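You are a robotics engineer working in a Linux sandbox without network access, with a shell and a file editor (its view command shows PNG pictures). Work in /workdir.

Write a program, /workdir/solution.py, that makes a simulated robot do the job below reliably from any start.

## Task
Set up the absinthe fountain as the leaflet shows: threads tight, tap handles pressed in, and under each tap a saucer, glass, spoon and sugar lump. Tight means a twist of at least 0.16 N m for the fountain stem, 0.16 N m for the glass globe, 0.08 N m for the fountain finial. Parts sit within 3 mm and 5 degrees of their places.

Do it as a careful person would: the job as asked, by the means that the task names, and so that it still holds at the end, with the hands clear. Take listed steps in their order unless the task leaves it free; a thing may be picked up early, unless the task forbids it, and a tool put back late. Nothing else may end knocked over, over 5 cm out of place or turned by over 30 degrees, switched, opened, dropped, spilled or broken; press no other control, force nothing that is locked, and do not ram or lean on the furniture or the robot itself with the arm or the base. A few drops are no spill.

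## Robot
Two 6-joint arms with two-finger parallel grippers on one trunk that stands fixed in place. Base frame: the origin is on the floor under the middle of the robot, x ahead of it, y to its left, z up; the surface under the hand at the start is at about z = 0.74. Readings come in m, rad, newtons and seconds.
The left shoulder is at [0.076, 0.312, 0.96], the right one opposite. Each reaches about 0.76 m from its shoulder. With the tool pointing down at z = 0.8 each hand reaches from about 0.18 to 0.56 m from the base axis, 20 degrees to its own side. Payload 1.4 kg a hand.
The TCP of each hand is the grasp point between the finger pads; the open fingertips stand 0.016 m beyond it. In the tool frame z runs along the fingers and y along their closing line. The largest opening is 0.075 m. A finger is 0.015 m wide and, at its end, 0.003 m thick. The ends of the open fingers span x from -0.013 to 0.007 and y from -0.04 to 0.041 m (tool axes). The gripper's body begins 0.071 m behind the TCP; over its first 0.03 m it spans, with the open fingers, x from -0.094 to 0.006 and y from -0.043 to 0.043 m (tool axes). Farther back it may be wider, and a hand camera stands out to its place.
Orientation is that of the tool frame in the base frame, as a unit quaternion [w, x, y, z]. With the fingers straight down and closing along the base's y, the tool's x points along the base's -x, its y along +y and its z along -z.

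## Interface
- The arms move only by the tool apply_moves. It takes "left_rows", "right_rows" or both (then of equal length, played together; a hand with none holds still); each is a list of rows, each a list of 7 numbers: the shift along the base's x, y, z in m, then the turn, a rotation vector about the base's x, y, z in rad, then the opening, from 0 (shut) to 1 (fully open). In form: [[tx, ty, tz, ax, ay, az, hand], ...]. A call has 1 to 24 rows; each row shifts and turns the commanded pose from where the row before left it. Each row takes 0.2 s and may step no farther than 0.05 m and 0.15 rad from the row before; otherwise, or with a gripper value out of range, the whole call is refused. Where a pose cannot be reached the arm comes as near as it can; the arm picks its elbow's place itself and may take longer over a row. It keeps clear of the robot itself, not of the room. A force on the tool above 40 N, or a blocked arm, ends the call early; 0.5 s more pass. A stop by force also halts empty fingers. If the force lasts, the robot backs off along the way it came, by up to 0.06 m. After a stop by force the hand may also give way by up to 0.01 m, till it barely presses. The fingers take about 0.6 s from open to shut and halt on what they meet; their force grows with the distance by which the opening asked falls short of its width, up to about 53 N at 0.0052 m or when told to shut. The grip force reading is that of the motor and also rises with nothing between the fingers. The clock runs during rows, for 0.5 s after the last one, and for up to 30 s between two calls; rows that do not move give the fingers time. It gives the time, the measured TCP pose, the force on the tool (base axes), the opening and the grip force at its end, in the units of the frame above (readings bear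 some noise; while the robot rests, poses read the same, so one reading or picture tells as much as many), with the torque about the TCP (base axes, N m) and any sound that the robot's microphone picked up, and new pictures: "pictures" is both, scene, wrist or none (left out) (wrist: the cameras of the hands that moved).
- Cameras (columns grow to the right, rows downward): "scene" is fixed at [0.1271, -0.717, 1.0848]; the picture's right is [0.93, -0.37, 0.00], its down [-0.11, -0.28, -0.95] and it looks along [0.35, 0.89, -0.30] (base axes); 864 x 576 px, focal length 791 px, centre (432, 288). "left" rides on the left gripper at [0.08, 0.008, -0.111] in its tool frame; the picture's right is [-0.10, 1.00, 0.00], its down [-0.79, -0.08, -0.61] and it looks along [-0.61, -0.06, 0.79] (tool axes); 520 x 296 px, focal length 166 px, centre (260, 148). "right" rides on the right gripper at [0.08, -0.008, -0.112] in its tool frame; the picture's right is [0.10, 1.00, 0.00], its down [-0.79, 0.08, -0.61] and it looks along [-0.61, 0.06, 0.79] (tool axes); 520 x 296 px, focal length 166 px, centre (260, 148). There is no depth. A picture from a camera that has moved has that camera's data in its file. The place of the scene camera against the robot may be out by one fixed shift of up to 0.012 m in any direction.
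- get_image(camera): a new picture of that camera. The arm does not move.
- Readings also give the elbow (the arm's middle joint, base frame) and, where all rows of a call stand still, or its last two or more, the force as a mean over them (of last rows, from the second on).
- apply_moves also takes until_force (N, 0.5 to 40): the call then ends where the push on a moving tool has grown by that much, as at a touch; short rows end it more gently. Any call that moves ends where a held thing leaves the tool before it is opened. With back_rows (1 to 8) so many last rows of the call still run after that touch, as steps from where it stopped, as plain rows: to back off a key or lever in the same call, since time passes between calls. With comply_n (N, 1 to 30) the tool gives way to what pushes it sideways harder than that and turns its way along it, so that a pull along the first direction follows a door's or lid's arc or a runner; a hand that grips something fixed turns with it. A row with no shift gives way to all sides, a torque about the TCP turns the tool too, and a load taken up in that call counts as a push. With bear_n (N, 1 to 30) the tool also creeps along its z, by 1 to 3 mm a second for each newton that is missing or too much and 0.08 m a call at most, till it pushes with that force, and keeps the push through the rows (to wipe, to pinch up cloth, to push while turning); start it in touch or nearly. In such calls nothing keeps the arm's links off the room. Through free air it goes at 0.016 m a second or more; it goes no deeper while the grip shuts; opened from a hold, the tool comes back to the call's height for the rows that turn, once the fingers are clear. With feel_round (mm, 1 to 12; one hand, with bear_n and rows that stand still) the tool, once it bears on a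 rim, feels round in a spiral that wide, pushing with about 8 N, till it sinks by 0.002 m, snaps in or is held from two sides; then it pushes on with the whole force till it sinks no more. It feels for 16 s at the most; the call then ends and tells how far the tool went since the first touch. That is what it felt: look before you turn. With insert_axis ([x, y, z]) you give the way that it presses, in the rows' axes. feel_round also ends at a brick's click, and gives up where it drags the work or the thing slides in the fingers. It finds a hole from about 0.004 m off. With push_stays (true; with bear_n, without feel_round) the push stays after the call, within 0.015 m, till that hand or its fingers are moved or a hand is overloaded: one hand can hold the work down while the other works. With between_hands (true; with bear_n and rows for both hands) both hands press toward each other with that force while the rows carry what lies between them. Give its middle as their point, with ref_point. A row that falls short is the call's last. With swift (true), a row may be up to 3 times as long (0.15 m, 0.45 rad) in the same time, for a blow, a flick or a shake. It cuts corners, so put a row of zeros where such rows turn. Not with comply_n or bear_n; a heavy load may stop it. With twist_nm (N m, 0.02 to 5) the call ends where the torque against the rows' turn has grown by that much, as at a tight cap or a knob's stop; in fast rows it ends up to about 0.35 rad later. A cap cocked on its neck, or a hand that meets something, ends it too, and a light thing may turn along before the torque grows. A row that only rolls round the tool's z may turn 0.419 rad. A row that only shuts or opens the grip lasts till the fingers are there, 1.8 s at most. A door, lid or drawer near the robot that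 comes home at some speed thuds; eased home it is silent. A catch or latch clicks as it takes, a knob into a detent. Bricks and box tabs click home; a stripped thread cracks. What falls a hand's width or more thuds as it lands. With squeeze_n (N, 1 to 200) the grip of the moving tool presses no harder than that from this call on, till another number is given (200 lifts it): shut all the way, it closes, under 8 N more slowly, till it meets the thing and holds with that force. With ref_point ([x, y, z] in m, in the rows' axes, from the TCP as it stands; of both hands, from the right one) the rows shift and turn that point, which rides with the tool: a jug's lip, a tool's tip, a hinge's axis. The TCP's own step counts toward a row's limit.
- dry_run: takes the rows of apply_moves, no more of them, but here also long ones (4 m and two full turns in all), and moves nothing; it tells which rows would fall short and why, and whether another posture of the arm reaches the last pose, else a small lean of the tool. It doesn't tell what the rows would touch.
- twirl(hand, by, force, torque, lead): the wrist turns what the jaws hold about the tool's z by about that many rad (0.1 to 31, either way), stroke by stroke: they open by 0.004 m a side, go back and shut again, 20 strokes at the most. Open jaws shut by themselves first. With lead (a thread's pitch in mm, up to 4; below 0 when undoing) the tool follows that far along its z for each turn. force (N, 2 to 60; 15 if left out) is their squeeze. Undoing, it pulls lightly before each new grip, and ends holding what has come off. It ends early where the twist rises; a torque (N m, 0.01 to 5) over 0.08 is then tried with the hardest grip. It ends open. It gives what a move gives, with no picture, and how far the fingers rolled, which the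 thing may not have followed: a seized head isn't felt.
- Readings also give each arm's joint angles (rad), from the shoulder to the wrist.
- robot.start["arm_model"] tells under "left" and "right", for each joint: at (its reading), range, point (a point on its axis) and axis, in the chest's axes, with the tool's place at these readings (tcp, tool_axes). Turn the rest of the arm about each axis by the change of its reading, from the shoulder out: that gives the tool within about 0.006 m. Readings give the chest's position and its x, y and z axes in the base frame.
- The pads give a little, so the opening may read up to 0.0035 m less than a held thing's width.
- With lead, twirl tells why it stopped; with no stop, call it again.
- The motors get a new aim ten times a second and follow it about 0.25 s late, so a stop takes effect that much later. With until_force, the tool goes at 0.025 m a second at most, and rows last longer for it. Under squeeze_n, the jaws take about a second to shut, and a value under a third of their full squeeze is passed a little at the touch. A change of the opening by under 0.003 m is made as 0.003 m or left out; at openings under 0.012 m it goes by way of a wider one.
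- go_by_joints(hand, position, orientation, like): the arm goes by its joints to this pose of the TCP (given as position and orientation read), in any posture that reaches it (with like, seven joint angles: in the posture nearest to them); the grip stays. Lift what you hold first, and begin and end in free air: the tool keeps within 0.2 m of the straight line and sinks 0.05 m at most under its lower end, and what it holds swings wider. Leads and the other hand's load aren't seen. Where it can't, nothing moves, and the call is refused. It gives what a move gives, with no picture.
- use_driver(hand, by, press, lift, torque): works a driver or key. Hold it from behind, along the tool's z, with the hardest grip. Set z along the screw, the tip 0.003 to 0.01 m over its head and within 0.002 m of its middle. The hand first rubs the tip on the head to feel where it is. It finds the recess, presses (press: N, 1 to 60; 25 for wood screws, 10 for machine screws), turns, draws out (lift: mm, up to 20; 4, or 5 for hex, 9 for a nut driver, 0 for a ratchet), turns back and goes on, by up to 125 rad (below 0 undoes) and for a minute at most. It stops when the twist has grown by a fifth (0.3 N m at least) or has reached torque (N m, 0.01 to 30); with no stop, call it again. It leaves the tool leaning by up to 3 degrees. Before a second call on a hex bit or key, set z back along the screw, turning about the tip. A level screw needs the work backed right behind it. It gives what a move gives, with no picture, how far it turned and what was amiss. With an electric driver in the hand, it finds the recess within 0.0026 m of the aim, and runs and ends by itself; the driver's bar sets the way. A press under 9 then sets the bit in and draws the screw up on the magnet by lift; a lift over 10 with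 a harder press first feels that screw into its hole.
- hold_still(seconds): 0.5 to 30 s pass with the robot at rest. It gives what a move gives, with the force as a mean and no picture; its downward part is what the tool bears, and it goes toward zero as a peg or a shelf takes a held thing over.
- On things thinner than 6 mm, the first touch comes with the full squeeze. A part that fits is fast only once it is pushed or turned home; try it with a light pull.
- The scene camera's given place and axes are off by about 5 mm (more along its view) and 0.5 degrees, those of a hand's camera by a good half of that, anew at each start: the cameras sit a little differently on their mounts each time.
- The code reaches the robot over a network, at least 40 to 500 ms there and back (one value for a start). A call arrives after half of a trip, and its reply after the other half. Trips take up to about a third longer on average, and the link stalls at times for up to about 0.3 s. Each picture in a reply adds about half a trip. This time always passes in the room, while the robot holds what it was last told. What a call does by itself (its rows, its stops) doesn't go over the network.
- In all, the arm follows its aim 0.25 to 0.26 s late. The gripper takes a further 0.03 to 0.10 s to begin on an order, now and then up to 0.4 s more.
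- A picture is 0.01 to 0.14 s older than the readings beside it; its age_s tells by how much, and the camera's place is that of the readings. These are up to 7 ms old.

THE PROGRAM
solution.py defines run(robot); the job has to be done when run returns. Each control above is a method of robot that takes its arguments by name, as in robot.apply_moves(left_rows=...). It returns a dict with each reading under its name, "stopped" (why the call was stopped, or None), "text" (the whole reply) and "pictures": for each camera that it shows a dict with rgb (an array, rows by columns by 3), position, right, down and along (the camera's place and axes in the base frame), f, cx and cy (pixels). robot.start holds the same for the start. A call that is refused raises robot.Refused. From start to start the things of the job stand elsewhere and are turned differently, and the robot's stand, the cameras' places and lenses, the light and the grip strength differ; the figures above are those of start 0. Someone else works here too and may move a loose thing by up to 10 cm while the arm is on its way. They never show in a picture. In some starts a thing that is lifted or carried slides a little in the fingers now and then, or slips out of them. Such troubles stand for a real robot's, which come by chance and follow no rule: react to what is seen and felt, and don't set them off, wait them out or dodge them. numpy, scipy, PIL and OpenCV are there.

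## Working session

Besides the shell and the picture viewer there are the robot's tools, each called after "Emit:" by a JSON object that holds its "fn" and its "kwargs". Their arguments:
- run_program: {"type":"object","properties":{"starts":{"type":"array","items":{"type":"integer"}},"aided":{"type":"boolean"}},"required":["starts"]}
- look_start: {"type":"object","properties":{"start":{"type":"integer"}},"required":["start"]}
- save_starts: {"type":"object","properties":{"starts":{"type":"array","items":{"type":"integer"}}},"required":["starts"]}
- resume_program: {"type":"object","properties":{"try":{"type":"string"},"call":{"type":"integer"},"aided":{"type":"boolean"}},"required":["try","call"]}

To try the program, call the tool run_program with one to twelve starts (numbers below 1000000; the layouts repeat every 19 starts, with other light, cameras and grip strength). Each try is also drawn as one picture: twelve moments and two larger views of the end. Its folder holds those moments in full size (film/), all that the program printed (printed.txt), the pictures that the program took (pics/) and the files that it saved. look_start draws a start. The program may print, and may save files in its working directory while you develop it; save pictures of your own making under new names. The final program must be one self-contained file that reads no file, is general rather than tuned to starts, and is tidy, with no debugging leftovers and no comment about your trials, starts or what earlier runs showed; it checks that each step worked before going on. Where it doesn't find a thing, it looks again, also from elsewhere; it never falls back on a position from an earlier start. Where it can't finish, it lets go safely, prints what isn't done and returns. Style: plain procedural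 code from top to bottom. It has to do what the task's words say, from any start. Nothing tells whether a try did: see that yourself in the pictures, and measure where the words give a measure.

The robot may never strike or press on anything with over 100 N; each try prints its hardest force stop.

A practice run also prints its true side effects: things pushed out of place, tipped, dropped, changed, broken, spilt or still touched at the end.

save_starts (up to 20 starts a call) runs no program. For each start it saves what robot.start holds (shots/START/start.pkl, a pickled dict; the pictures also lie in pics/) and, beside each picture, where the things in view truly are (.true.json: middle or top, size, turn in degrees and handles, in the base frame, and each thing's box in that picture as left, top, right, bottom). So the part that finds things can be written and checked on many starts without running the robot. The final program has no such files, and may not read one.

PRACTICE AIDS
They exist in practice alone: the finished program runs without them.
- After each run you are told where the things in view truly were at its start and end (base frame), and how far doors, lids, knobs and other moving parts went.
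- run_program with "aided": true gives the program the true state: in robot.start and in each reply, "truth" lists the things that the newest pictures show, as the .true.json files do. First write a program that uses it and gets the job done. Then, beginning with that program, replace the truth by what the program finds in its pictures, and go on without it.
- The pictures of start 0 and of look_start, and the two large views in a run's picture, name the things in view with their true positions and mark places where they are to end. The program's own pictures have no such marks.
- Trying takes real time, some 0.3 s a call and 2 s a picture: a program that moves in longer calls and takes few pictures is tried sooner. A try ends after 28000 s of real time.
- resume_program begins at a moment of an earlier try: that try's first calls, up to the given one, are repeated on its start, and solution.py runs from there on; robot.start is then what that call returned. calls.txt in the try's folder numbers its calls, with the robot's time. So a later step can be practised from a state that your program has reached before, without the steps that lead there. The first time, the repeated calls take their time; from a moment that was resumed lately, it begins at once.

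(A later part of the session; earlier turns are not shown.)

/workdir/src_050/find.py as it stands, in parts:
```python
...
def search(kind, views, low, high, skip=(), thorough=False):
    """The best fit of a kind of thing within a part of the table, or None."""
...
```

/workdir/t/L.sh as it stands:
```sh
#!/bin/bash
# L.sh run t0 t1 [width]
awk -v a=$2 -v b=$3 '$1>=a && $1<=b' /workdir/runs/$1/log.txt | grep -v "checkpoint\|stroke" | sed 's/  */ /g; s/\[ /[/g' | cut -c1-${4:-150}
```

```bash
cd /workdir; bash t/L.sh 050_start88 1430 2100 170 | head -120
```

```text
 1432 [140] hold guard d[0.1 0.1 -0.3] r[-0.1 0.3 0.1] sup [48 41 41] [145 170 143]
 1432 [141] align guard d[-0.4 -0.1 0.2] r[0. 0. -0.] sup [46 40 40] [142 171 148]
 1432 [143] align globe d[0. 0.8 -1.4] r[-0. 0. -0.] sup [37 12 71] [224 71 34]
 1444 dab [0. 0. 0.] [0.5 0.9 -0. ] h 106.5 mouth 109.5 F[1.4 0.6 1.2] M[-0.01, 0.06, -0.01] gap 12.8 grip 27
 1446 at 91.5 push 0.0 [2.1 -0. 91.7] F[0.8 -0.7 1.6] M[0.02, 0.05, 0.0] gap 12.8 grip 26
 1448 at 66.5 push 0.0 [1.2 1. 66.8] F[2.5 -0.1 2.9] M[-0.01, 0.08, 0.01] gap 12.8 grip 28
 1450 at 41.5 push 0.0 [1.6 0.1 41. ] F[1. 0.6 1. ] M[0.02, 0.03, -0.01] gap 12.8 grip 28
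 1452 at 16.5 push 0.0 [0.6 0.3 17. ] F[2.9 -0.2 1.7] M[0.01, 0.04, -0.01] gap 12.8 grip 27
 1453 at 0.0 push 0.0 [0.5 0.8 0.2] F[1. -0.6 -0.2] M[-0.03, 0.01, -0.02] gap 12.8 grip 27
 1466 [145] hold guard d[-0.2 0.1 0.7] r[-0.1 -0. 0.1] sup [37 43 42] [163 140 146]
 1466 [146] align guard d[-0.1 0.2 -0.3] r[-0. 0.1 0.1] sup [47 43 41] [156 134 146]
 1466 [148] align globe d[-0.9 -0.1 0.7] r[-0. -0.1 -0. ] sup [20 41 25] [252 190 115]
 1472 hover [-0.3 0.5 0.4] F[0.7 -1. 0.5] M[0.0, -0.01, -0.02] gap 12.8 grip 28
 1478 [150] inspect guard d[-0.3 0.2 0.8] r[0.3 -1.5 -0. ] sup [44 40] [107 155]
 1478 [152] inspect globe d[-0. -0.5 -0.4] r[0. -0.1 -0. ] sup [26 40] [107 190]
 1478 off [-0.3 0.7 1.2] 1.5 deg
 1495 [154] inspect guard d[-0.3 0.1 1.1] r[-0.1 0.1 0. ] sup [42 39 30 32 17] [110 152 171 175 134]
 1495 [156] inspect globe d[0.4 -0.4 -0.2] r[0. -0.1 -0. ] sup [26 38 30 23 48] [109 187 171 179 102]
 1495 off [-0.7 0.5 1.2] 0.2 deg
 1495 [158] inspect guard d[0.4 -0.5 1.6] r[-0. -0.3 -0. ] sup [39 41 29 34 33] [108 149 166 172 134]
 1495 [160] inspect globe d[0.5 -0.6 -0.2] r[0. -0.1 -0. ] sup [26 39 32 24 47] [108 191 176 174 104]
 1495 off [-2. 0.1 1.8] 0.2 deg
 1495 ===== finial right c2.2 at [0. 0. 18.1] w22/44 p53/38 to [521.8 -240.2 768.3] final
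 1508 [162] place finial d[1.1 -0.6 -0.1] r[0. -0. 0.2] sup [50] [69]
 1510 [163] place finial d[-0.2 0.5 0.4] r[-0.4 0. -0.9] sup [50 51] [71 87]
 1517 [164] place finial d[0.1 0.3 -0. ] r[-0.4 0.1 -0.6] sup [51 53 53] [68 77 71]
 1519 shut, expected 21.6 F[0.5 0.3 -0.4] M[-0.01, -0.03, -0.01] gap 20.4 grip 27
 1522 [165] hold finial d[0.3 -0.5 0.6] r[0.1 0.4 0.1] sup [43] [50]
 1544 [166] hold finial d[1.4 0.1 -0.7] r[0. -0. 0.] sup [0 26] [0 56]
 1544 [167] align finial d[1.2 0.2 -1. ] r[0. -0.4 0.1] sup [0 34] [0 60]
 1544 [169] align lid d[0.7 0.1 0.6] r[0. -0. 0.] sup [39 83] [99 35]
 1550 [171] hold finial d[0. 0.1 -0.2] r[0.1 -0.3 0.1] sup [0 24] [0 64]
 1550 [172] align finial d[1.8 0.4 -0.9] r[0.1 -0.5 0.1] sup [0 26] [0 65]
 1550 [174] align lid d[0.4 0.6 0.2] r[-0.1 -0.1 -0.1] sup [41 84] [74 43]
 1558 dab [0. 0. 0.] [0.1 -0.4 -0. ] h 6.0 mouth 4.1 F[-1.5 0.4 1.9] M[0.1, 0.07, 0.0] gap 20.4 grip 27
 1572 dab [-0.6 1.1 0. ] [-0.2 1.5 0. ] h 5.9 mouth 4.1 F[1. 0.6 0.8] M[0.12, 0.09, -0.05] gap 20.4 grip 27
 1584 dab [-1.2 -0.2 0. ] [-1.6 -0.6 0. ] h 5.9 mouth 4.1 F[-0.3 -0.8 1. ] M[0.15, 0.08, -0.01] gap 20.4 grip 27
 1594 dab [1.6 0.8 -0. ] [0.5 0.3 -0. ] h 5.8 mouth 4.1 F[-1.2 -0.6 1.2] M[0.1, 0.06, -0.01] gap 20.4 grip 27
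 1602 dab [1.6 0.8 -0. ] [1.9 1.3 -0. ] h 5.7 mouth 4.1 F[-2.1 -0.3 0.3] M[0.05, 0.04, 0.02] gap 20.4 grip 27
 1606 dab [1.1 -1.2 -0. ] [0.7 -1.2 -0. ] h 9.4 mouth 4.1 F[-1.6 -1. -0.6] M[0.02, 0.0, 0.0] gap 20.4 grip 27
 1620 dab [-1.8 1.2 0. ] [-2. 1.4 0. ] h 5.8 mouth 4.1 F[-1.2 -1. 1.7] M[0.09, 0.07, -0.03] gap 20.4 grip 26
 1624 TROUBLE the finial did not go in
 1646 [176] hold finial d[1.9 -0. -0.7] r[0. 0.4 0. ] sup [0 26] [0 68]
 1646 [177] align finial d[0.7 -0.1 -0.5] r[0. 0.2 0. ] sup [0 29] [0 71]
 1646 [179] align lid d[-0.2 -0.2 0.5] r[-0.2 -0.1 -0.3] sup [18 76] [111 44]
 1655 [181] hold finial d[0.5 -0.1 -0.5] r[0.1 0.2 0.1] sup [0 31 28] [0 15 73]
 1655 [182] align finial d[0.5 -0.3 -0.7] r[0.1 0.2 0.1] sup [0 26 30] [0 16 79]
 1655 [184] align lid d[-0.5 1.1 -0. ] r[0.2 0.1 0.2] sup [38 41 80] [94 53 46]
 1663 settle blocked [-1.5 0.4 -2.8] [-3.3 0.6 -11.8] F[0. -1. 2.5] M[0.02, -0.07, -0.05] gap 20.4 grip 27
 1667 dab [0. 0. 0.] [1.4 0.4 -0. ] h 9.9 mouth 4.1 F[0.7 1.2 0.8] M[0.14, 0.07, -0.01] gap 20.2 grip 27
 1680 dab [-0.1 -0.7 0. ] [-0. -0.5 -0. ] h 9.8 mouth 4.1 F[0.2 0.5 0.1] M[0.04, 0.01, 0.02] gap 20.2 grip 27
 1687 dab [-0.4 1.4 0. ] [0.9 1.7 -0. ] h 9.9 mouth 4.1 F[-1.2 0. -0.2] M[0.04, 0.01, -0.02] gap 20.2 grip 27
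 1698 dab [-1.2 0.3 0. ] [-1.1 0.5 0. ] h 10.1 mouth 4.1 F[0. 1.6 -0.8] M[0.03, 0.03, -0.04] gap 20.2 grip 27
 1706 dab [-0.4 -1.5 0. ] [0.6 -0.7 -0. ] h 9.5 mouth 4.1 F[-2.3 -0.5 0.6] M[0.03, 0.01, -0.01] gap 20.2 grip 27
 1714 dab [-1. -1.7 0. ] [-0.9 -1.3 0. ] h 9.7 mouth 4.1 F[-1.8 -0.6 0.2] M[-0.02, 0.01, 0.05] gap 20.2 grip 27
 1722 dab [-0.9 1.9 0. ] [-0.8 2.7 0. ] h 9.6 mouth 4.1 F[-2. -1.4 0.8] M[0.0, 0.06, 0.02] gap 20.2 grip 26
 1725 TROUBLE the finial did not go in
 1736 [186] hold finial d[0.2 -0.2 -0.2] r[0.1 0.2 0.1] sup [30] [74]
 1736 [187] align finial d[0.2 -0.1 -0.2] r[0.1 0.3 0.1] sup [29] [76]
 1736 [188] align lid d[-2.3 0.3 -0.2] r[0. 0. 0.] sup [87] [42]
 1755 [189] hold finial d[0.3 0. -0.3] r[0. 0.2 0.1] sup [0 30] [0 72]
 1755 [190] align finial d[0.3 0. -0.4] r[0. 0.3 0. ] sup [0 30] [0 74]
 1755 [192] align lid d[-0.1 -0.1 0.9] r[0.1 0. 0.2] sup [43 86] [44 44]
 1758 settle blocked [-1.1 0.3 -3.6] [-5.7 1.5 -13.9] F[-0.3 0.3 2.1] M[-0.03, -0.12, -0.02] gap 20.2 grip 27
 1761 TROUBLE the finial met something over its seat
 1775 ===== aside finial [562.3 -156.8 749.1]
 1785 [194] hold finial d[0.3 0. -0.1] r[0. -0.2 0. ] sup [27] [76]
 1785 [195] neighbour lid d[0.4 1.4 -0.7] r[-0. 0. -0.] sup [5] [138]
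 1787 TROUBLE the lid has been moved
 1816 [196] found 0.24 lid d[4.8 2.9 1.1] r[0.1 0. -0. ] sup [14 13 39 24] [91 82 19 24]
 1816 [197] found 0.27 lid d[2.3 -3. 1.3] r[0.9 -0.5 26.5] sup [16 15 42 25] [123 103 35 49]
 1864 [198] found 0.25 lid d[9. -8.9 3. ] r[0. 0.1 0. ] sup [12 50 13 14 16 42 17 29] [113 9 81 90 51 20 60 25]
 1864 [199] found 0.24 lid d[-1.9 2.4 3. ] r[0.1 0.5 -6.7] sup [12 43 17 14 16 22 18 41] [133 17 102 116 107 40 93 36]
 2045 [200] found 0.20 lid d[10. -6.8 4.3] r[0. 0.3 -0. ] sup [13 14 11 37 11 15 8 41] [109 42 78 12 96 91 68 25]
 2045 [201] found 0.10 lid d[0.8 -2.9 -5.4] r[-0.5 -0.7 -0. ] sup [20 21 20 22 21 23 20 20] [122 112 101 95 92 93 82 55]
 2079 ===== aside finial [527.7 -191.5 749.6]
 2081 [202] hold finial d[1.3 -0.1 0.9] r[0.1 -0.7 0.1] sup [19] [77]
 2081 [203] hold again finial d[-0.9 -0.1 -0.5] r[-0. 0. -0.1] sup [26] [50]
 2084 settle blocked [-14.2 -3.6 -19.1] [-13.4 -3.6 -20.5] F[-0.7 0.2 3.3] M[-0.07, -0.1, 0.01] gap 20.2 grip 27
 2095 end cpu 301
```

```bash
cd /workdir; python3 t/ov.py 050_start88 "[164,165,166,167,169,171,172,174,176,177,179,182,184,187,188,190,192,194,195,197]" 5; sed -n 55,80p src/parts.py; cat src/seats.py
```

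```text
                folds=2, mass=0.19, rests=((0, 0, 19.7),), falls=(43, 90, 180)),
    "bar stand": part(block((-60, -23.5, 0), (60, 23.5, 15.3), WOOD), rod(15.8, 15.3, 31.5, WOOD), folds=2),
    "washer": part(lathe([(5.4, 0), (15.9, 0), (15.9, 3), (5.4, 3)], RED), mass=0.003, rests=((0, 0, 16), (0, 0, 0))),
    "washer stand": part(lathe([(0, 0), (21.8, 0), (21.8, 6), (8.7, 6), (8.7, 16), (4, 16), (4, 23), (0, 23)], WOOD)),
    "globe": part(lathe([(5, 0), (25, 0), (25, 4), (21, 7), (29, 16), (0, 16), (0, 12), (5, 12)], GOLD),
                  lathe([(30, 16), (43.5, 30), (53.5, 52), (55.5, 72), (50.5, 98), (40, 116), (31.5, 129), (33, 140), (30, 140),
                         (28, 128), (37.5, 114.5), (47.3, 97), (51.7, 72), (49.3, 53), (39.5, 32), (28, 20)], GLASS, inside_from=8),
                  mass=0.43, balance=52, rests=((0, 0, 0), (66, 0, 0)), falls=(58, 75, 84, 93, 101, 112, 180)),
    "handle": part(lathe([(0, 0), (3.7, 0), (4.5, 1), (4.5, 13.7), (7.9, 13.7), (7.9, 17), (0, 17)], GOLD),
                   block((-10.8, -2.7, 17), (10.8, 2.7, 35), BLACK), folds=2, mass=0.015, rests=((105, 90, 0), (0, 0, 4.3))),
    "holder": part(block((-51.5, -20, 0), (51.5, 20, 18), WOOD), folds=2),
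    "guard": part(lathe([(0, 0), (25, 0), (25, 3), (2.9, 4.5), (2.9, 101), (6.7, 101), (6.7, 112.6), (0, 112.6)], STEEL), mass=0.06,
                  falls=(99.5,)),
    "lid": part(lathe([(0, 0), (27.8, 0), (27.8, 7.6), (36.2, 7.6), (36.2, 15.6), (28, 21.5), (14, 26.6), (2.2, 28), (2.2, 36.6),
                       (0, 36.6)], GOLD), mass=0.14, falls=(150,)),
    "finial": part(lathe([(2.4, 0), (9.1, 0), (9.1, 3.2), (6.6, 7), (10.8, 12.2), (10.8, 22.5), (4.7, 30), (0, 33), (0, 10),
                          (2.4, 10)], GOLD), mass=0.04, rests=((90, 0, 0), (0, 0, 0))),
    "saucer": part(lathe([(0, 0), (34.5, 0), (35.5, 5), (50, 15.6), (48.6, 17.8), (33.5, 7.5), (32.5, 4.3), (0, 4.3)], WHITE),
                   lathe([(50, 15.6), (52.3, 15.6), (52.3, 18.2), (48.6, 18.2)], BLUE), mass=0.12, falls=(180,)),
    "glass": part(lathe([(0, 0), (31, 0), (31, 2.5), (10, 7), (7.5, 12), (7.5, 27), (11, 35), (19.5, 43), (22, 55), (19.7, 65), (28, 81),
                         (34.5, 126), (32.5, 126), (25, 80), (15, 60), (0, 42)], GLASS, inside_from=12), mass=0.21, balance=58,
                  falls=(88.2, 180)),
    "spoon": part(slab([(47.5, 0), (19.7, 21), (-27.4, 21), (-42.7, 4.6), (-42.7, -4.6), (-27.4, -21), (19.7, -21)], 0, 2, STEEL),
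                  slab([(-40, 4.6), (-108, 6.6), (-111.3, 3), (-111.3, -3), (-108, -6.6), (-40, -4.6)], 0, 2, STEEL),
                  folds=1, mass=0.025, rests=((0, 0, 12), (0, 0, 0))),
    "rack": part(block((40, -75, 0), (50, 75, 12), WOOD), block((-50, -75, 0), (-40, 75, 12), WOOD),
def fitting(mouth, stop=0, slack=((0, 0),), thread=0.0, start=0.0, turns=0.0, bear=1.0, push=0.0, feels=True, drop=None, turn=0.06, leeway=1.65):
    """How a part meets its seat, in mm over it: where it first engages and how far it goes down freely.

    Slack lists tilts (rad) and further heights at which it may be let go. Thread is the twist (N m) that it needs, start the turn (rad)
    after which it stands by itself, turns how many it takes at least, and bear the push (N) that keeps the work still while it is turned.
    Push is the force (N) that presses it home, a part that feels has to find a hole or a pin, drop is the height at which a part that
    nothing guides is centred and let go, turn is how askew (rad) it may sit, and leeway how much more is let pass at the last look,
    when redoing it has become a risk.
    """
    return Bag(mouth=mouth / 1000, stop=stop / 1000, slack=[(tilt, lift / 1000) for tilt, lift in slack], thread=thread, start=start,
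               turns=turns, bear=bear, push=push, feels=feels, drop=drop and drop / 1000, turn=turn, leeway=leeway)


FITTINGS = {
    "stem": fitting(13, 5, thread=0.16, start=1.0, turns=3),
    "bar": fitting(30, turn=0.04),
    "washer": fitting(11.6, slack=((0, 1), (0, 3), (0, 5))),
    "globe": fitting(8.6, 4, thread=0.16, start=1.0, turns=2),
    "handle": fitting(13.7, 4, push=23, turn=0.052, leeway=1.2),
    "guard": fitting(119.5, slack=((0, 2), (0, 4), (0, 7), (0, 10)), drop=0.5),
    "finial": fitting(8.6, 4.5, thread=0.08, turns=5.4, bear=19),
    "crowned lid": fitting(7.6),
    "saucer": fitting(5, slack=((0, 0), (0, 2)), feels=False),
    "glass": fitting(14, feels=False, drop=2.5, leeway=1.55),
    "spoon": fitting(0, feels=False, drop=1.2, leeway=1.4),
    "sugar": fitting(0, slack=((0, 0), (0.2, 1), (-0.2, 1)), feels=False, drop=1.2, leeway=1.15),
}


def family(thing):
    """A thing and all that it is mounted on."""
    return [thing] + family(thing.parent) if thing else []


def seat_site(thing, parent, seat):
    how = FITTINGS[thing.kind]
    skip = tuple(t.name for t in family(parent) + [t for t in S.things.values() if t.parent is parent and t.kind in ("washer", "guard")])
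    return site(thing.shape, shifted(parent.pose @ seat, how.stop * up()), how.mouth - how.stop + 0.012, skip, how.start, how.slack, how.push)
```

View /workdir/t/a.png

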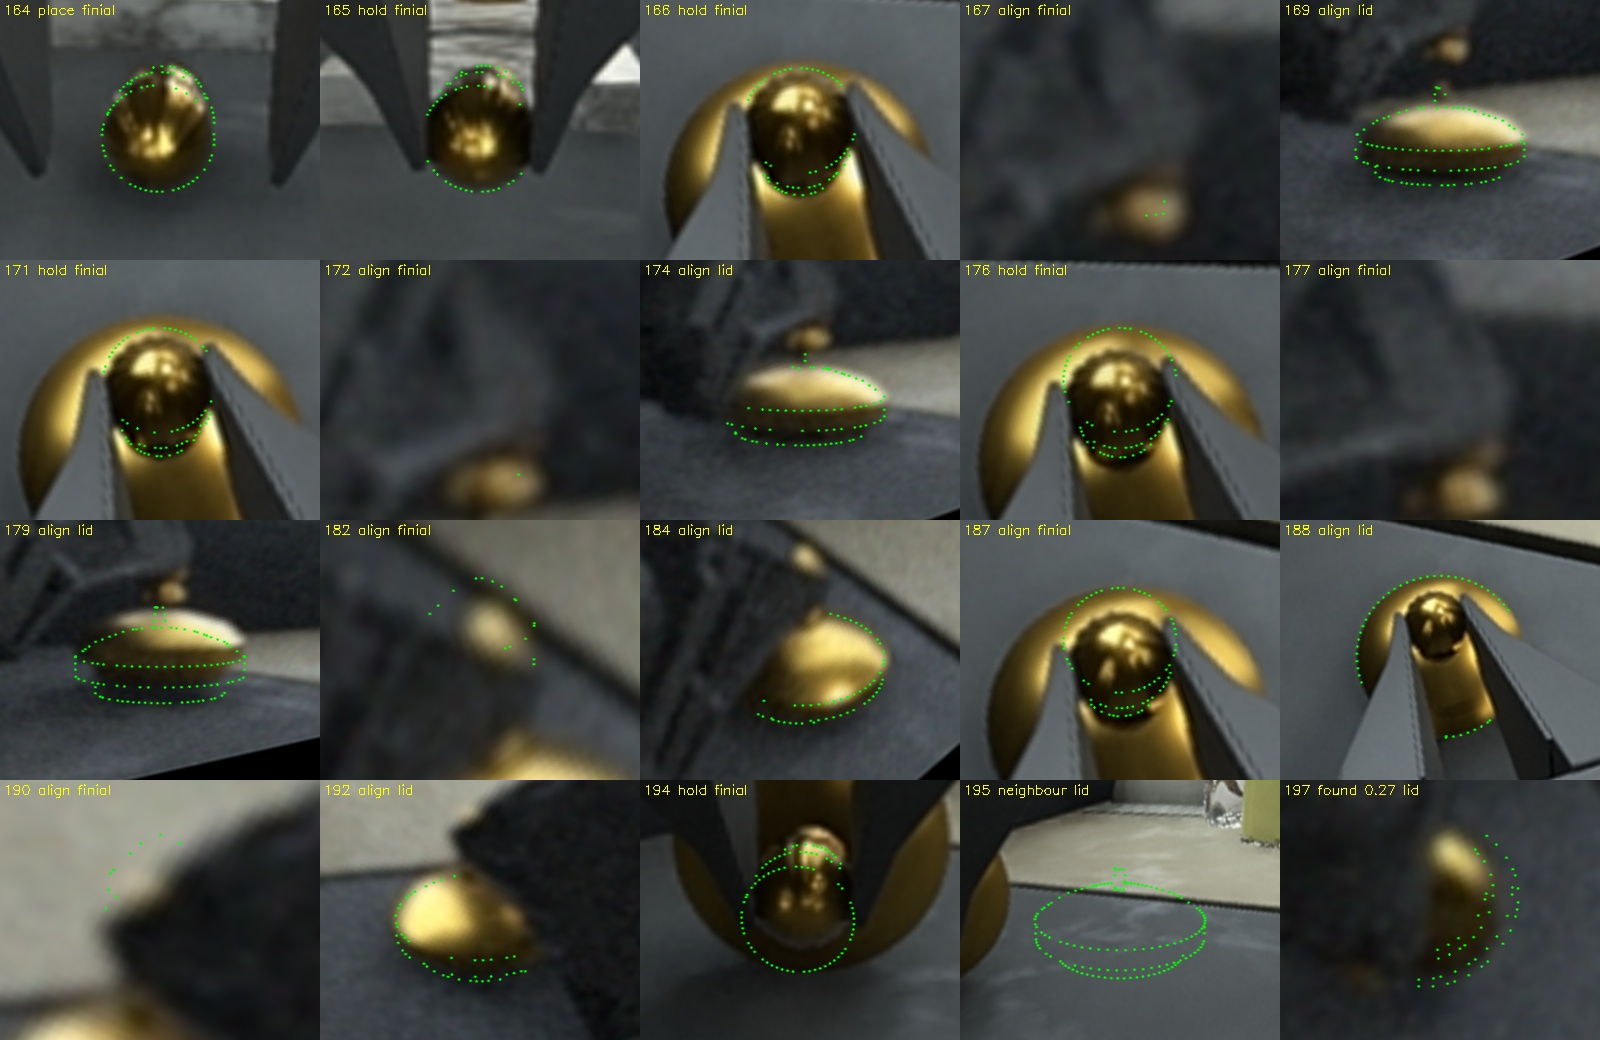

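```bash
cd /workdir; grep -h -E "=====|TROUBLE|REVIEW|squared|press|  off" runs/050_start83/printed.txt | awk '$1>3000' | cut -c1-150 | tail -70; grep -n "def part" -A28 src/parts.py src/solid.py | cut -c1-190 | head -50
```

```text
src/parts.py:27:def part(*pieces, folds=0, mass=0.0, balance=None, rests=((0, 0, 0),), falls=()):
src/parts.py-28-    """A kind of thing, upright as it is assembled.
src/parts.py-29-
src/parts.py-30-    Folds counts its like turns about the upright (0: round), and balance is the height of its centre of weight in mm.
src/parts.py-31-    Rests are the ways it lies on the table, each a tilt and a spin in degrees and the height of its support in mm.
src/parts.py-32-    Falls are the tilts at which it may lie only after it has been dropped.
src/parts.py-33-    """
src/parts.py-34-    form = shape(*pieces, folds=folds, mass=mass, rests=[], usual=len(rests))
src/parts.py-35-    form.weight_at = form.skin.mean(0) if balance is None else balance / 1000 * EZ
src/parts.py-36-    for tilt, spin, height in [*rests, *[(tilt, 90, 0) for tilt in falls]]:
src/parts.py-37-        turned = at(turn=(0, tilt, 0)) @ at(turn=(0, 0, spin))
src/parts.py-38-        low = carry(turned, form.links[:, 0])[:, 2].min()
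src/parts.py-39-        form.rests.append(pose(p=np.r_[-carry(turned, form.centre)[:2], height / 1000 - low]) @ turned)
src/parts.py-40-    return form
src/parts.py-41-
src/parts.py-42-
src/parts.py-43-SHAPES = {
src/parts.py-44-    "leaflet": part(block((0, -210, 0), (2, 210, 304), WHITE, at(z=1, turn=(0, 30, 0))),
src/parts.py-45-                    edgeless(block((2, -210, 0), (192, 210, 1), GREY)),
src/parts.py-46-                    edgeless(hull([(x, y, z) for x, z in ((4, 0), (124, 208), (192, 0)) for y in (-126, 126)], GREY)), folds=1),
src/parts.py-47-    "plinth": part(block((-175, -62.5, 0), (175, 62.5, 20), WHITE),
src/parts.py-48-                   lathe([(0, 20), (3.7, 20), (3.7, 30.5), (2.9, 31.5), (2.9, 33), (0, 33)], GOLD),
src/parts.py-49-                   *[lathe([(36.2, 15), (37.2, 15), (37.2, 20), (36.2, 20)], STEEL, at(x), solid=False) for x in (-118, 118)],
src/parts.py-50-                   folds=2),
src/parts.py-51-    "stem": part(lathe([(4.4, 0), (22.9, 0), (22.9, 5), (15.7, 10), (10.9, 18), (8.9, 30), (9.2, 50), (13.4, 70), (15.5, 90),
src/parts.py-52-                        (13.3, 110), (9.9, 135), (8.5, 160), (8.3, 190), (14.4, 200), (14.4, 210), (4.2, 210), (4.2, 237), (3, 240),
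src/parts.py-53-                        (0, 240), (0, 14), (4.4, 14)], GOLD), mass=0.46, balance=96, rests=((0, 0, 0), (92.4, 0, 0))),
src/parts.py-54-    "bar": part(lathe([(5.2, 0), (15.5, 0), (17.8, 3.5), (17.8, 15), (16.3, 18.4), (5.2, 18.4)], GOLD), *tap(1), *tap(-1),
src/parts.py-55-                folds=2, mass=0.19, rests=((0, 0, 19.7),), falls=(43, 90, 180)),
```

```bash
cd /workdir; cat src/grip.py
```

```text
def across(low, high, width, cost=0.0):
    """A hold across a round part's axis, between two heights."""
    return (0, 0, low), (0, 0, high), EY, width, cost


HOLDS = {
    "stem": [across(29, 50, 18.2, 0.3), across(80, 100, 30.4), across(105, 150, 22, 0.5), across(155, 183, 17), across(204, 206, 28.8)],
    "bar": [((0, 0, 10), (0, 0, 12), (np.sin(a), np.cos(a), 0), 35.6, 0.0) for a in rad([-35, -20, 0, 20, 35])]
           + [((28, 0, 9.2), (45, 0, 9.2), (0, np.cos(a), np.sin(a)), 9.8, 1.5) for a in rad([-55, -30, 0, 30, 55, 90])],
    "washer": [across(1.5, 1.5, 31.8)],
    "globe": [across(1, 4, 50), across(133, 138, 65.6)],
    "handle": [((0, y, 20), (0, y, 28), EX, 21.6, 0.0) for y in (-2, 2)] + [((0, 0, 26), (0, 0, 29), EY, 5.4, 0.0), ((0, 0, 2), (0, 0, 8), EX, 9, 2.0)],
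    "guard": [across(106, 110, 13.4), across(106, 110, 13.4), across(60, 90, 5.8, 0.3)],
    "lid": [across(33, 34, 4.4)],
    "crowned lid": [across(44, 47, 21.6)],
    "finial": [across(16, 19, 21.6), across(16, 19, 21.6), ((0, 0, 16.5), (0, 0, 16.5), EZ, 33, 2.0)],
    "saucer": [((0, 46, 14.5), (0, 48, 15.9), (0, -0.575, 0.818), 3.0, 0.0)],
    "glass": [across(84, 105, 62), across(84, 105, 62), across(116, 121, 67, 2.0)],
    "spoon": [((-62, 0, 1), (-50, 0, 1), EY, 10.2, 0.0), ((-22, 0, 1), (-14, 0, 1), EY, 42, 0.5)],
    "sugar": [((0, 0, 9), (0, 0, 12), EY, 15.6, 0.0)],
}
SPARES = {"saucer": (3.3, 4), "guard": (4, 6), "lid": (4, 6), "sugar": (4, 6)}
PAD = np.array([(x, 0, z) for z in (16, 13, 10, 7, 4, 0, -4, -9, -15, -22, -29) for x in np.linspace(6, -9 - 0.7 * (16 - z), 7)]) / 1000
CORNER_BALLS = [0, 4, 47, 53, 54, 58, 101, 107, -1]


def grips_of(thing, count=3600):
    """Many ways to hold a kind of thing: tool poses in its frame, with widths, openings and costs.

    For a flat thing some of them skim the plane that it lies on with a corner of the fingertips.
    """
    kind = thing.kind
    if (thing.name, kind) not in S.grips:
        choice = rng.integers(len(HOLDS[kind]), size=count)
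        low, high, closing, width, cost = (np.array(column, float)[choice] for column in zip(*HOLDS[kind]))
        contact, closing = (low + rng.uniform(size=(count, 1)) * (high - low)) / 1000, unit(closing) * rng.choice([-1, 1], (count, 1))
        R = tool_frame(np.cross(closing, rng.normal(size=(count, 3))), closing)
        depth = rng.choice([0.0145, 0.013, 0.012, 0.01, 0.008, 0.005, 0.001, -0.003], count)
        aside = np.where(rng.uniform(size=count) < 0.35, rng.uniform(0.0, 0.003, count), 0.25 * depth - 0.005)
        skims, slope = (kind in ("washer", "spoon")) & (R[:, 2, 2] < -0.7) & (rng.uniform(size=count) < 0.4), R[:, 2, 0]
        aside[skims] = (-0.0015 - 0.006 * np.clip(slope / 0.15, -1, 1))[skims]
        depth[skims] = 0.016 + (contact[:, 2] - 0.0004 - slope * aside + np.minimum(0.006 * slope, -0.009 * slope))[skims] / R[skims, 2, 2]
        frames = pose(R, contact - R[..., 0] * aside[:, None] - R[..., 2] * depth[:, None])
        width, spare = width / 1000, rng.choice(SPARES.get(kind, (3.5, 5, 7, 7, 11)), count) / 1000

        def room(points):
            return pieces_distance(thing.shape.pieces, carry(frames, points).reshape(-1, 3)).reshape(count, -1)

        bite = room(np.concatenate([PAD + np.outer(side * width / 2, EY)[:, None] for side in (-1, 1)], 1)).min(1)
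        width, opening = width - 2 * bite, np.minimum(width - 2 * bite + 2 * spare, MAX_GAP)
        free = (room(hand_balls("left", opening)) - HAND_RADII).min(1)
        kept = (np.abs(bite) < (0.003 if kind in ("stem", "glass") else 0.0012)) & (free > (0.001 if kind in SPARES else 0.003))
        cost = cost + 4 * ramp(depth, 0.007, 0.016) ** 3 + 0.3 * ramp(depth, 0.002, -0.004) + 0.8 * ramp(free, 0.009, 0.003) + (0.5 + 300 * aside) * (aside > 0)
        cost += 1.5 * (kind == "bar") * (width > 0.03) * ramp(R[:, 2, 2], -0.7, -0.45)
        S.grips[thing.name, kind] = Bag(frames=frames[kept], contact=contact[kept], width=width[kept], opening=opening[kept],
                                        cost=cost[kept], skims=skims[kept])
    return S.grips[thing.name, kind]


def lies_flat(thing):
    return carry(inv(S.table), middle(thing))[2] < 0.004


def grip_number(grips, k):
    return Bag(frame=grips.frames[k], contact=grips.contact[k], width=grips.width[k], opening=grips.opening[k], number=k, faults=0)


def like_places(form, place, count=24):
    """The places at which a thing looks the same as at this one."""
    count = form.folds or count
    return place @ pose(axis_turn(2, np.arange(count) * 2 * np.pi / count))


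def site(form, place, entry=None, skip=(), turn=0.0, slack=((0, 0),), push=0.0, count=24):
    """Where a thing is or is to go.

    It comes straight down from the height of the entry, may touch the things in skip and has then to be turned clockwise or pushed.
    Slack lists the tilts and heights at which it may be let go.
    """
    choices = [(shifted(like, lift * up()) @ turn_about(form.centre, tilt * EX), lift, 6 * abs(tilt) + 100 * lift)
               for (tilt, lift), like in product(slack, like_places(form, place, count))]
    places, lifts, costs = map(np.array, zip(*choices))
    checks = [pose(p=np.outer((entry or 0.02) - lifts, up()))]
    checks += [np.broadcast_to(turn_about(place[:3, 3], -turn * up()), places.shape)] * (turn > 0)
    return Bag(origin=place[:3, 3], places=places, costs=costs, checks=checks, entry=entry, skip=skip, turn=turn, push=push)


def strain(form, places, contact, closing):
    """The cost of the turning load that a thing's weight puts on a grip."""
    moment = 9.81 * form.mass * np.cross(form.weight_at - contact, places[..., 2, :3])
    twisting = np.abs((moment * closing).sum(-1))
    return 5 * twisting + 25 * np.maximum(twisting - 0.12, 0) + 2 * norm(moment, axis=-1)


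def posture_cost(q, reach):
    return 1.5 * ramp(reach, 0.25, 0) ** 2 + 0.15 * (q[..., 4] - np.pi / 2) ** 2 + 0.08 * q[..., 5] ** 2


def over_table(hand, T, openings):
    """A quick measure of how far the hand keeps off the table's top."""
    corners = carry(inv(S.table) @ T, hand_balls(hand, openings)[:, CORNER_BALLS])
    return (np.maximum(corners[..., 2], corners[..., 1] - TABLE_HALF[1]) - HAND_RADII[CORNER_BALLS]).min(1)


def hold_table(hand, thing, where, grips, allowed, most=1200):
    """The cost of holding a thing at each of a site's places with each of the grips."""
    costs = np.full((len(where.places), len(grips.cost)), np.inf)
    T = where.places[:, None] @ grips.frames[allowed]
    q, reach = solve(hand, T)
    p, g = np.nonzero(reach > 0)
    T, q, reach, g = T[p, g], q[p, g], reach[p, g], allowed[g]
    for check in where.checks:
        reach = np.minimum(reach, solve(hand, check[p] @ T)[1])
    cost = where.costs[p] + grips.cost[g] / 2 + strain(thing.shape, where.places[p], grips.contact[g], grips.frames[g, :3, 1])
    for failed in S.failures:
        cost = cost + 2 * ramp(norm((T - failed)[:, :3] * (1, 1, 1, 5), axis=(1, 2)), 0.7, 0.2)
    if thing.kind == "sugar":
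        cost = cost + 2 * ramp(carry(T, S.mount[hand][:3, 3])[:, 2] - where.origin[2], 0, -0.05)
    if where.push:
        torque = where.push * jacobian(hand, q, where.origin)[:, 5]
        told = told_joints(hand, q, torque)
        reach, cost = np.minimum(reach, within_limits(told)), cost + 0.6 * norm(torque[:, 3:], axis=1)
    kept = np.nonzero((over_table(hand, T, grips.opening[g]) > 0) & (reach > 0))[0]
    kept = kept[np.argsort((cost + posture_cost(q, reach))[kept] + rng.exponential(1.0, len(kept)))[:3 * most]]
    for some in np.split(kept, range(most // 2, len(kept), most // 2)):
        if len(some) and np.isfinite(costs).sum() < most / 4:
            spare = np.minimum(reach[some], laden_room(hand, q[some], thing.shape, where.places[p[some]], MAX_LAG if where.entry else MAX_LIFT_LAG))
            room = clearance(hand, q[some], grips.opening[g[some]], (thing.name,), load=None, partner=False)
            if thing.shape.size < 0.06:
                room = np.minimum(room, clearance(hand, q[some], grips.width[g[some]], (thing.name,), load=None, partner=False))
            total = cost[some] + posture_cost(q[some], spare) + 2 * ramp(room, 0.008, 0) ** 3
            if where.push:
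                total += 4 * (1 + 2 * thing.faults) * ramp(trunk_room(hand, arm_balls(hand, told[some], 0.02)), 0.008, -0.025)
            costs[p[some], g[some]] = np.where((room > 0) & (spare > 0), total, np.inf)
    return costs


def hold_costs(hand, thing, where, allowed=None, most=1200):
    """For each grip of a thing, the least cost of holding it so at a site, and at which of the site's places."""
    grips = grips_of(thing)
    allowed = np.arange(len(grips.cost)) if allowed is None else allowed
    costs = hold_table(hand, thing, where, grips, allowed[lies_flat(thing) | ~grips.skims[allowed]], most)
    return costs.min(0), where.places[costs.argmin(0)]


def passage(hand, thing, place, grip, where):
    """How the empty hand gets to a thing at a place, and how the thing gets away from there; or None."""
    T, kept = place @ grip.frame, (thing.pose, thing.in_hand, S.held[hand])
    thing.pose, S.held[hand] = place, None
    empty = way_out(hand, T, grip.opening)
    thing.in_hand, S.held[hand] = inv(grip.frame), thing
    loaded = None
    if empty and where.entry is None:
        loaded = way_out(hand, T, grip.width, True, where.skip)
    elif empty:
        rise = where.entry - (place[:3, 3] - where.origin) @ up()
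        shifts = np.outer(np.linspace(0, rise, int(rise / 0.008) + 2)[1:], up())
        turned = [turn_about(place[:3, 3], -share * where.turn * up()) @ shifted(T, shifts[0]) for share in (0.3, 0.6, 1)]
        q, reach = solve(hand, np.concatenate([shifted(T, shifts), turned]))
        room = min(clearance(hand, q, grip.width, load=None, partner=False).min(),
                   clearance(hand, q, grip.width, where.skip, partner=False).min())
        loaded = Bag(shifts=shifts, cost=posture_cost(q, reach).max() / 2 + 2 * ramp(room, 0.005, 0) ** 2) if reach.min() > 0 and room > 0.0005 else None
    thing.pose, thing.in_hand, S.held[hand] = kept
    return Bag(place=place, in_hand=inv(grip.frame), origin=where.origin, empty=empty.shifts, loaded=loaded.shifts, cost=empty.cost + loaded.cost) if loaded else None


def best_move(hand, thing, here, source, there, target, tries=14):
    """The best grip that works at two sites, given the hold costs of both."""
    grips, total, best = grips_of(thing), source[0] + target[0], None
    for _ in range(tries):
        k = total.argmin()
        if total[k] >= (best.cost - 1.2 if best else np.inf):
            break
        grip = grip_number(grips, k)
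        start = passage(hand, thing, source[1][k], grip, here)
        end = start and passage(hand, thing, target[1][k], grip, there)
        if end and (not best or total[k] + start.cost + end.cost < best.cost):
            best = Bag(hand=hand, grip=grip, start=start, end=end, site=there, onward=[], cost=total[k] + start.cost + end.cost)
        total = total + 0.5 * (norm(source[1][:, :3] @ grips.frames - source[1][k, :3] @ grip.frame, axis=(1, 2)) < 0.25)
        total[k] = np.inf
    return best


def direct_move(thing, here, there, targets):
    """The best move of a thing between two sites by either hand, given the hold costs at the second; or None."""
    moves = [best_move(hand, thing, here, hold_costs(hand, thing, here, np.nonzero(np.isfinite(target[0]))[0]), there, target)
             for hand, target in targets.items()]
    return min(filter(None, moves), key=lambda move: move.cost, default=None)


def free_spots(thing, lean=0.0, count=5000):
    """Places on the table, or in a recess of the plinth, where a thing could be put down, if need be leaning by an angle."""
    form, plinth = thing.shape, S.things["plinth"]
    steady = 1 if thing.kind == "handle" and lean < 0.5 else 2 if thing.hand or thing.pose[2, 2] < 0.9 else form.usual
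    rests = [pose(axis_turn(1, tilt)) @ rest for rest in form.rests[:steady] for tilt in (-lean, lean)]
    rests = np.array([pose(p=-carry(rest, form.links[:, 0])[:, 2].min() * EZ) @ rest for rest in rests])
    x, y = (rng.uniform(-1, 1, (count, 2)) * TABLE_HALF).T
    places = on_table(x, y, rng.uniform(-np.pi, np.pi, count), rests[rng.integers(len(rests), size=count)])
    points = carry(places, form.skin[::len(form.skin) // 50 + 1])
    local = carry(inv(S.table), points)
    inside = ((np.abs(local[..., :2]) < TABLE_HALF - 0.025).all(-1) | (local[..., 2] > 0.012)).all(1) & (local[..., 0].max(1) < TABLE_HALF[0] - 0.04)
    places = places[inside][room_for(points[inside], 0.0, (thing.name, "room")) > 0.015][:1200]
    places = places[room_for(carry(places, form.sparse), 0.0, (thing.name, "room")) > 0.015] if len(places) else places
    recesses = [plinth.pose @ at(x, 0, 15) for x in (-118, 118) if thing.kind in ("globe", "stem", "glass", "guard", "crowned lid")]
    return np.array([r for r in recesses if room_for(carry(r, form.skin), 0.0, (thing.name, "room", "plinth")) > 0.015] + list(places[:1000]))


def spot_site(thing, spot):
    return site(thing.shape, spot, 0.03, ("room", "plinth"), slack=[(0, 0), (0, 0.003), (0, 0.007)][:3 if thing.hand else 1])


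def likely_grips(costs, count=60):
    return np.argsort(costs + rng.exponential(0.5, len(costs)))[:min(count, np.isfinite(costs).sum())]


def promise(thing, spots, holds, draws=50):
    """A quick guess at the cost of holding a thing at each of many spots with a grip that also works at another site."""
    grips, result = grips_of(thing), np.full(len(spots), np.inf)
    spins = like_places(thing.shape, np.eye(4))
    for hand, (costs, _) in holds.items():
        if np.isfinite(costs).any():
            g = rng.choice(likely_grips(costs), (len(spots), draws))
            T = spots[:, None] @ spins[rng.integers(len(spins), size=g.shape)] @ grips.frames[g]
            q, reach = solve(hand, T)
            s, d = np.nonzero(reach > 0.05)
            cost = costs[g[s, d]] + posture_cost(q[s, d], reach[s, d]) + grips.cost[g[s, d]] / 2
            np.minimum.at(result, s, np.where(over_table(hand, T[s, d], grips.opening[g[s, d]]) > 0, cost, np.inf))
    return result


def link(thing, there, holds):
    """The hand that holds a thing best both at a site and at the one of the hold costs, with that cost and its hold costs there."""
    held = {hand: hold_costs(hand, thing, there, likely_grips(costs), 40) for hand, (costs, _) in holds.items()}
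    hand = min(held, key=lambda hand: (held[hand][0] + holds[hand][0]).min())
    return Bag(hand=hand, held=held[hand], cost=(held[hand][0] + holds[hand][0]).min())


def plan_move(thing, goal, depth=1):
    """The next move that brings a thing to its goal: straight there, or to a free spot from which it gets on better."""
    engaged = norm(thing.pose[:3, 3] - goal.origin) < 0.015
    here = site(thing.shape, thing.pose, goal.entry if engaged else None, goal.skip if engaged else (), count=36)
    targets = {hand: hold_costs(hand, thing, goal) for hand in HANDS}
    moves = [direct_move(thing, here, goal, targets)]
    for meant in thing.onward[-1:]:
        source, target = (hold_costs(meant.hand, thing, where, np.array([meant.grip.number])) for where in (here, goal))
        moves.append(best_move(meant.hand, thing, here, source, goal, target))
    best = min(filter(None, moves), key=lambda move: move.cost, default=None)
    limit = best.cost if best else np.inf
    if limit < 7 + 3 * len(thing.onward):
        return best
    sources, spots = {hand: hold_costs(hand, thing, here) for hand in HANDS}, free_spots(thing)
    for hand, source in sources.items():
        move = best_move(hand, thing, here, source, goal, hold_costs(hand, thing, goal, np.nonzero(np.isfinite(source[0]))[0]), 8)
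        if move and move.cost < limit:
            best, limit = move, move.cost
    ahead, stops = promise(thing, spots, targets), []
    guesses = promise(thing, spots, sources) + ahead
    for k in np.argsort(guesses + rng.exponential(0.7, len(spots)))[:min(np.isfinite(guesses).sum(), 60)]:
        there = spot_site(thing, spots[k])
        first = link(thing, there, sources)
        last = link(thing, there, targets) if first.cost < np.inf else first
        stops += [(first.cost + last.cost, there, first, last)] * bool(last.cost < np.inf)
        if len(stops) == 16:
            break
    for cost, there, first, last in sorted(stops, key=lambda stop: stop[0]):
        move = max(first.cost, last.cost) + 2.5 < limit and best_move(first.hand, thing, here, sources[first.hand], there, first.held, 6)
        onward = move and best_move(last.hand, thing, there, last.held, goal, targets[last.hand], 6)
        total = np.hypot(move.cost, onward.cost) + 2 if onward else np.inf
        if total < limit:
            best, limit, move.onward = move, total, [onward]
    if best is None and depth and any(np.isfinite(costs).any() for costs, _ in sources.values()):
        for k in np.argsort(ahead + 2 * (spots[:, 2, 2] < 0.9) + 4 * norm(spots[:, :3, 3] - thing.pose[:3, 3], axis=1) + rng.exponential(0.5, len(spots)))[:4]:
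            best = best or plan_move(thing, spot_site(thing, spots[k]), 0)
    return best


def landing(thing, where):
    """How a held thing gets to a site with the grip as it is, or None."""
    grip = thing.grip
    grip.frame = inv(thing.in_hand)
    single = Bag(frames=grip.frame[None], contact=grip.contact[None], width=np.array([grip.width]), opening=np.array([grip.opening]), cost=np.zeros(1))
    costs, best = hold_table(thing.hand, thing, where, single, np.arange(1))[:, 0], None
    for k in np.argsort(costs)[:8]:
        way = costs[k] < (best.cost - 0.3 if best else np.inf) and passage(thing.hand, thing, where.places[k], grip, where)
        if way and (not best or way.cost + costs[k] < best.cost):
            best, way.cost = way, way.cost + costs[k]
    return best


def turning_grip(thing, push):
    """The hand, the grip and the start of the best long clockwise stroke round a standing thing."""
    grips, step, best = grips_of(thing), rad(10), None
    some = np.nonzero((grips.width > 0.02) & (grips.opening > grips.width + 0.007))[0]
    some = some[np.argsort(grips.cost[some] + rng.exponential(0.5, len(some)))[:90]]
    places = thing.pose @ pose(axis_turn(2, -step * np.arange(36)))
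    for hand in HANDS:
        q, reach = solve(hand, places[:, None] @ grips.frames[some])
        torque = push * jacobian(hand, q, thing.pose[:3, 3])[..., 5, :]
        good = (np.minimum(reach, 0.05 + within_limits(told_joints(hand, q, torque))) > 0.08) & (np.abs(q - np.roll(q, 1, 0)).max(-1) < 0.45)
        if good.any():
            openings = np.broadcast_to(grips.opening[some], good.shape)[good]
            good[good] = clearance(hand, q[good], openings, (thing.name,), partner=False) > 0.003
        runs = np.cumprod([np.roll(good, -k, 0) for k in range(18)], 0)
        effort = (runs * [np.roll(posture_cost(q, reach) + 0.6 * norm(torque[..., 3:], axis=-1), -k, 0) for k in range(18)]).max(0)
        costs = 60 / (runs.sum(0) + 0.1) + grips.cost[some] + effort
        for start, k in zip(*np.unravel_index(np.argsort(costs, None)[:12], costs.shape)):
            grip, count = grip_number(grips, some[k]), runs[:, start, k].sum()
            way = count > 3 and costs[start, k] < (best.cost if best else np.inf) and way_out(hand, places[start] @ grip.frame, grip.opening)
            if way and (not best or costs[start, k] + way.cost < best.cost):
                best = Bag(hand=hand, grip=grip, place=places[start], empty=way.shifts, angles=step * np.arange(count), cost=costs[start, k] + way.cost)
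    if best is None:
        raise Trouble(f"no hand can turn the {thing.name}")
    return best
```

```bash
cd /workdir; cat > /tmp/g.py <<'E'
import glob,re,collections
D=collections.defaultdict(list)
for f in sorted(glob.glob('/workdir/runs/0[45][0-9]_start*/printed.txt')):
    name=None
    for l in open(f):
        m=re.search(r'===== (\w+)',l)
        if m and m.group(1) not in('aside','tighten'): name=m.group(1)
        m=re.search(r'shut, expected ([\d.]+).*gap ([\d.]+)',l)
        if m: D[name,round(float(m.group(1)))].append(round(float(m.group(2))-float(m.group(1)),1))
for k in sorted(D):
    v=sorted(D[k]); print(k,len(v),v[:4],v[len(v)//2],v[-3:])
E
python3 /tmp/g.py
```

```text
(no output)
```

```bash
cd /workdir; cat t/L.sh; ls runs/050_start83 | head -30; sed -i 's#printed.txt#log.txt#' /tmp/g.py; python3 /tmp/g.py; grep -h -E "=====|TROUBLE|REVIEW|squared|press|  off" runs/050_start83/log.txt | awk '$1>3300' | cut -c1-130 | tail -60
```

```text
#!/bin/bash
# L.sh run t0 t1 [width]
awk -v a=$2 -v b=$3 '$1>=a && $1<=b' /workdir/runs/$1/log.txt | grep -v "checkpoint\|stroke" | sed 's/  */ /g; s/\[ /[/g' | cut -c1-${4:-150}
calls.pkl
calls.txt
cp_bar.pkl
cp_end.pkl
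cp_finial.pkl
cp_finial_started.pkl
cp_glass1.pkl
cp_glass2.pkl
cp_globe.pkl
cp_globe_started.pkl
cp_guard.pkl
cp_handle1.pkl
cp_handle1_2364.pkl
cp_handle1_2785.pkl
cp_handle1_3250.pkl
cp_handle2.pkl
cp_lid.pkl
cp_saucer1.pkl
cp_saucer2.pkl
cp_spoon1.pkl
cp_spoon1_3044.pkl
cp_spoon2.pkl
cp_stem.pkl
cp_stem_started.pkl
cp_sugar1.pkl
cp_sugar1_2569.pkl
cp_sugar1_3111.pkl
cp_sugar2.pkl
cp_washer.pkl
film
 5184   off [ 0.2 -1.3  1.8] 0.6 deg
 5210   off [-0.1 -0.9  1.8] 0.6 deg
 5210   off [-1.  -1.2 -1.1] 1.0 deg
 5225   off [-0.7 -1.9 -0.2] 0.5 deg
 5225 REVIEW the spoon 1 sits off its place
 5264   off [-0.2  1.6 -0.2] 0.8 deg
 5264   off [-2.  -0.4  1. ] 0.1 deg
 5285   off [-1.8 -0.1  0.7] 0.1 deg
 5285   off [-2.  -0.   0.7] 0.3 deg
 5285   off [ 2.1  0.6 -0.7] 0.5 deg
 5304   off [ 2.1  0.5 -0.4] 0.3 deg
 5304   off [ 0.3 -0.8 -0.3] 0.5 deg
 5304 ===== sugar 1 right c3.1 at [ 0.   0.  11.8] w16/28 p46/46 to [ 491.5 -190.1  734.9] stop
 5344 ===== spoon 1 left c0.7 at [-57.9   0.    1. ] w11/33 p47/47 to [385.5  25.9 881.7] final
 5430   off [ 1.8  3.8 -1.2] 0.7 deg
 5450   off [ 1.5  3.4 -0.5] 0.7 deg
 5450 TROUBLE the spoon 1 sits off its place
 5450 ===== spoon 1 left c0.7 at [-57.9   0.    1. ] w11/33 p47/47 to [384.4  25.  884.1] final
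 5522   off [ 0.4  1.1 -0.9] 0.7 deg
 5539   off [-0.1  0.8 -0.6] 0.7 deg
 5539 ===== sugar 1 right c3.3 at [ 0.   0.  11.8] w16/28 p50/49 to [384.7  23.1 885.6] final
 5624   off [ 0.9  0.1 -0.7] 0.3 deg
 5656   off [ 0.8 -0.1 -0.4] 1.4 deg
 5681   off [-0.2  0.5  0.2] 4.8 deg
 5713   off [-0.2  0.8  0.2] 5.6 deg
 5713 REVIEW the handle 1 sits off its place
 5765   off [-1.2 -1.   0.3] 1.0 deg
 5765   off [-0.1 -1.   1.1] 0.9 deg
 5765   off [ 1.1  1.  -1.5] 1.1 deg
 5785   off [ 0.   0.6 -1.3] 1.1 deg
 5785   off [ 0.4  0.3 -0.6] 0.7 deg
 5823   off [-0.1  1.5 -0.5] 0.6 deg
 5823   off [-0.9 -1.6  1. ] 1.6 deg
 5849   off [-1.4 -1.1  1.2] 1.0 deg
 5849   off [-1.4 -1.1  1.2] 1.0 deg
 5849   off [ 2.2  0.6 -0.6] 0.7 deg
 5875   off [ 2.3  0.5 -0.4] 0.4 deg
 5875   off [-0.1 -0.8 -0.4] 1.4 deg
 5875 ===== straighten right c1.3 at [ 0.  0. 27.] w5/27 p-1/-1 to [385.9  55.9 974.8]
 5901   squared [-0.   0.  -0.2] push -1.2 3 [ 1.3  1.7 -1. ] F[-0.1 -0.6  0.5] M[-0.03, 0.0, 0.01] gap 5.3 grip 28
 5905   off [ 1.2  0.4 -0.1] 2.6 deg
 5939   off [ 0.3 -0.  -0.3] 5.0 deg
 5939 TROUBLE the handle 1 sits off its place
 5939 ===== straighten right c1.4 at [ 0.   0.  28.6] w5/27 p-1/-1 to [386.9  55.5 974. ]
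 5965   squared [ 0.  -0.   2.8] push 0.0 0 [ 0.2  0.7 -0.3] F[-0.5 -0.5 -0.1] M[0.04, -0.04, -0.01] gap 5.3 grip 28
 5969   off [ 0.6  0.2 -0.2] 1.0 deg
 5996   off [-0.6  0.7  0.7] 8.9 deg
 6028   off [-0.8  0.7  0.4] 7.7 deg
 6028 REVIEW the handle 1 sits off its place
 6068   off [-0.1 -0.8 -0.5] 0.1 deg
 6068   off [ 0.5 -1.   1.2] 1.3 deg
 6068   off [-0.3  0.4 -0.6] 0.7 deg
 6068   off [ 0.8  0.3 -0.6] 1.5 deg
 6099   off [ 0.2  1.5 -0.7] 0.3 deg
 6099   off [-1.7 -0.2  0.9] 0.3 deg
 6122   off [-1.9 -0.5  1.2] 0.5 deg
 6122   off [-1.8 -0.4  1.2] 0.5 deg
 6122   off [ 1.6  0.5 -0.7] 0.4 deg
 6147   off [ 1.9  0.4 -0.5] 0.3 deg
 6147   off [ 0.6 -0.9 -0.5] 0.3 degTraceback (most recent call last):
  File "/tmp/g.py", line 10, in <module>
    for k in sorted(D):
             ~~~~~~^^^
TypeError: '<' not supported between instances of 'NoneType' and 'str'
```

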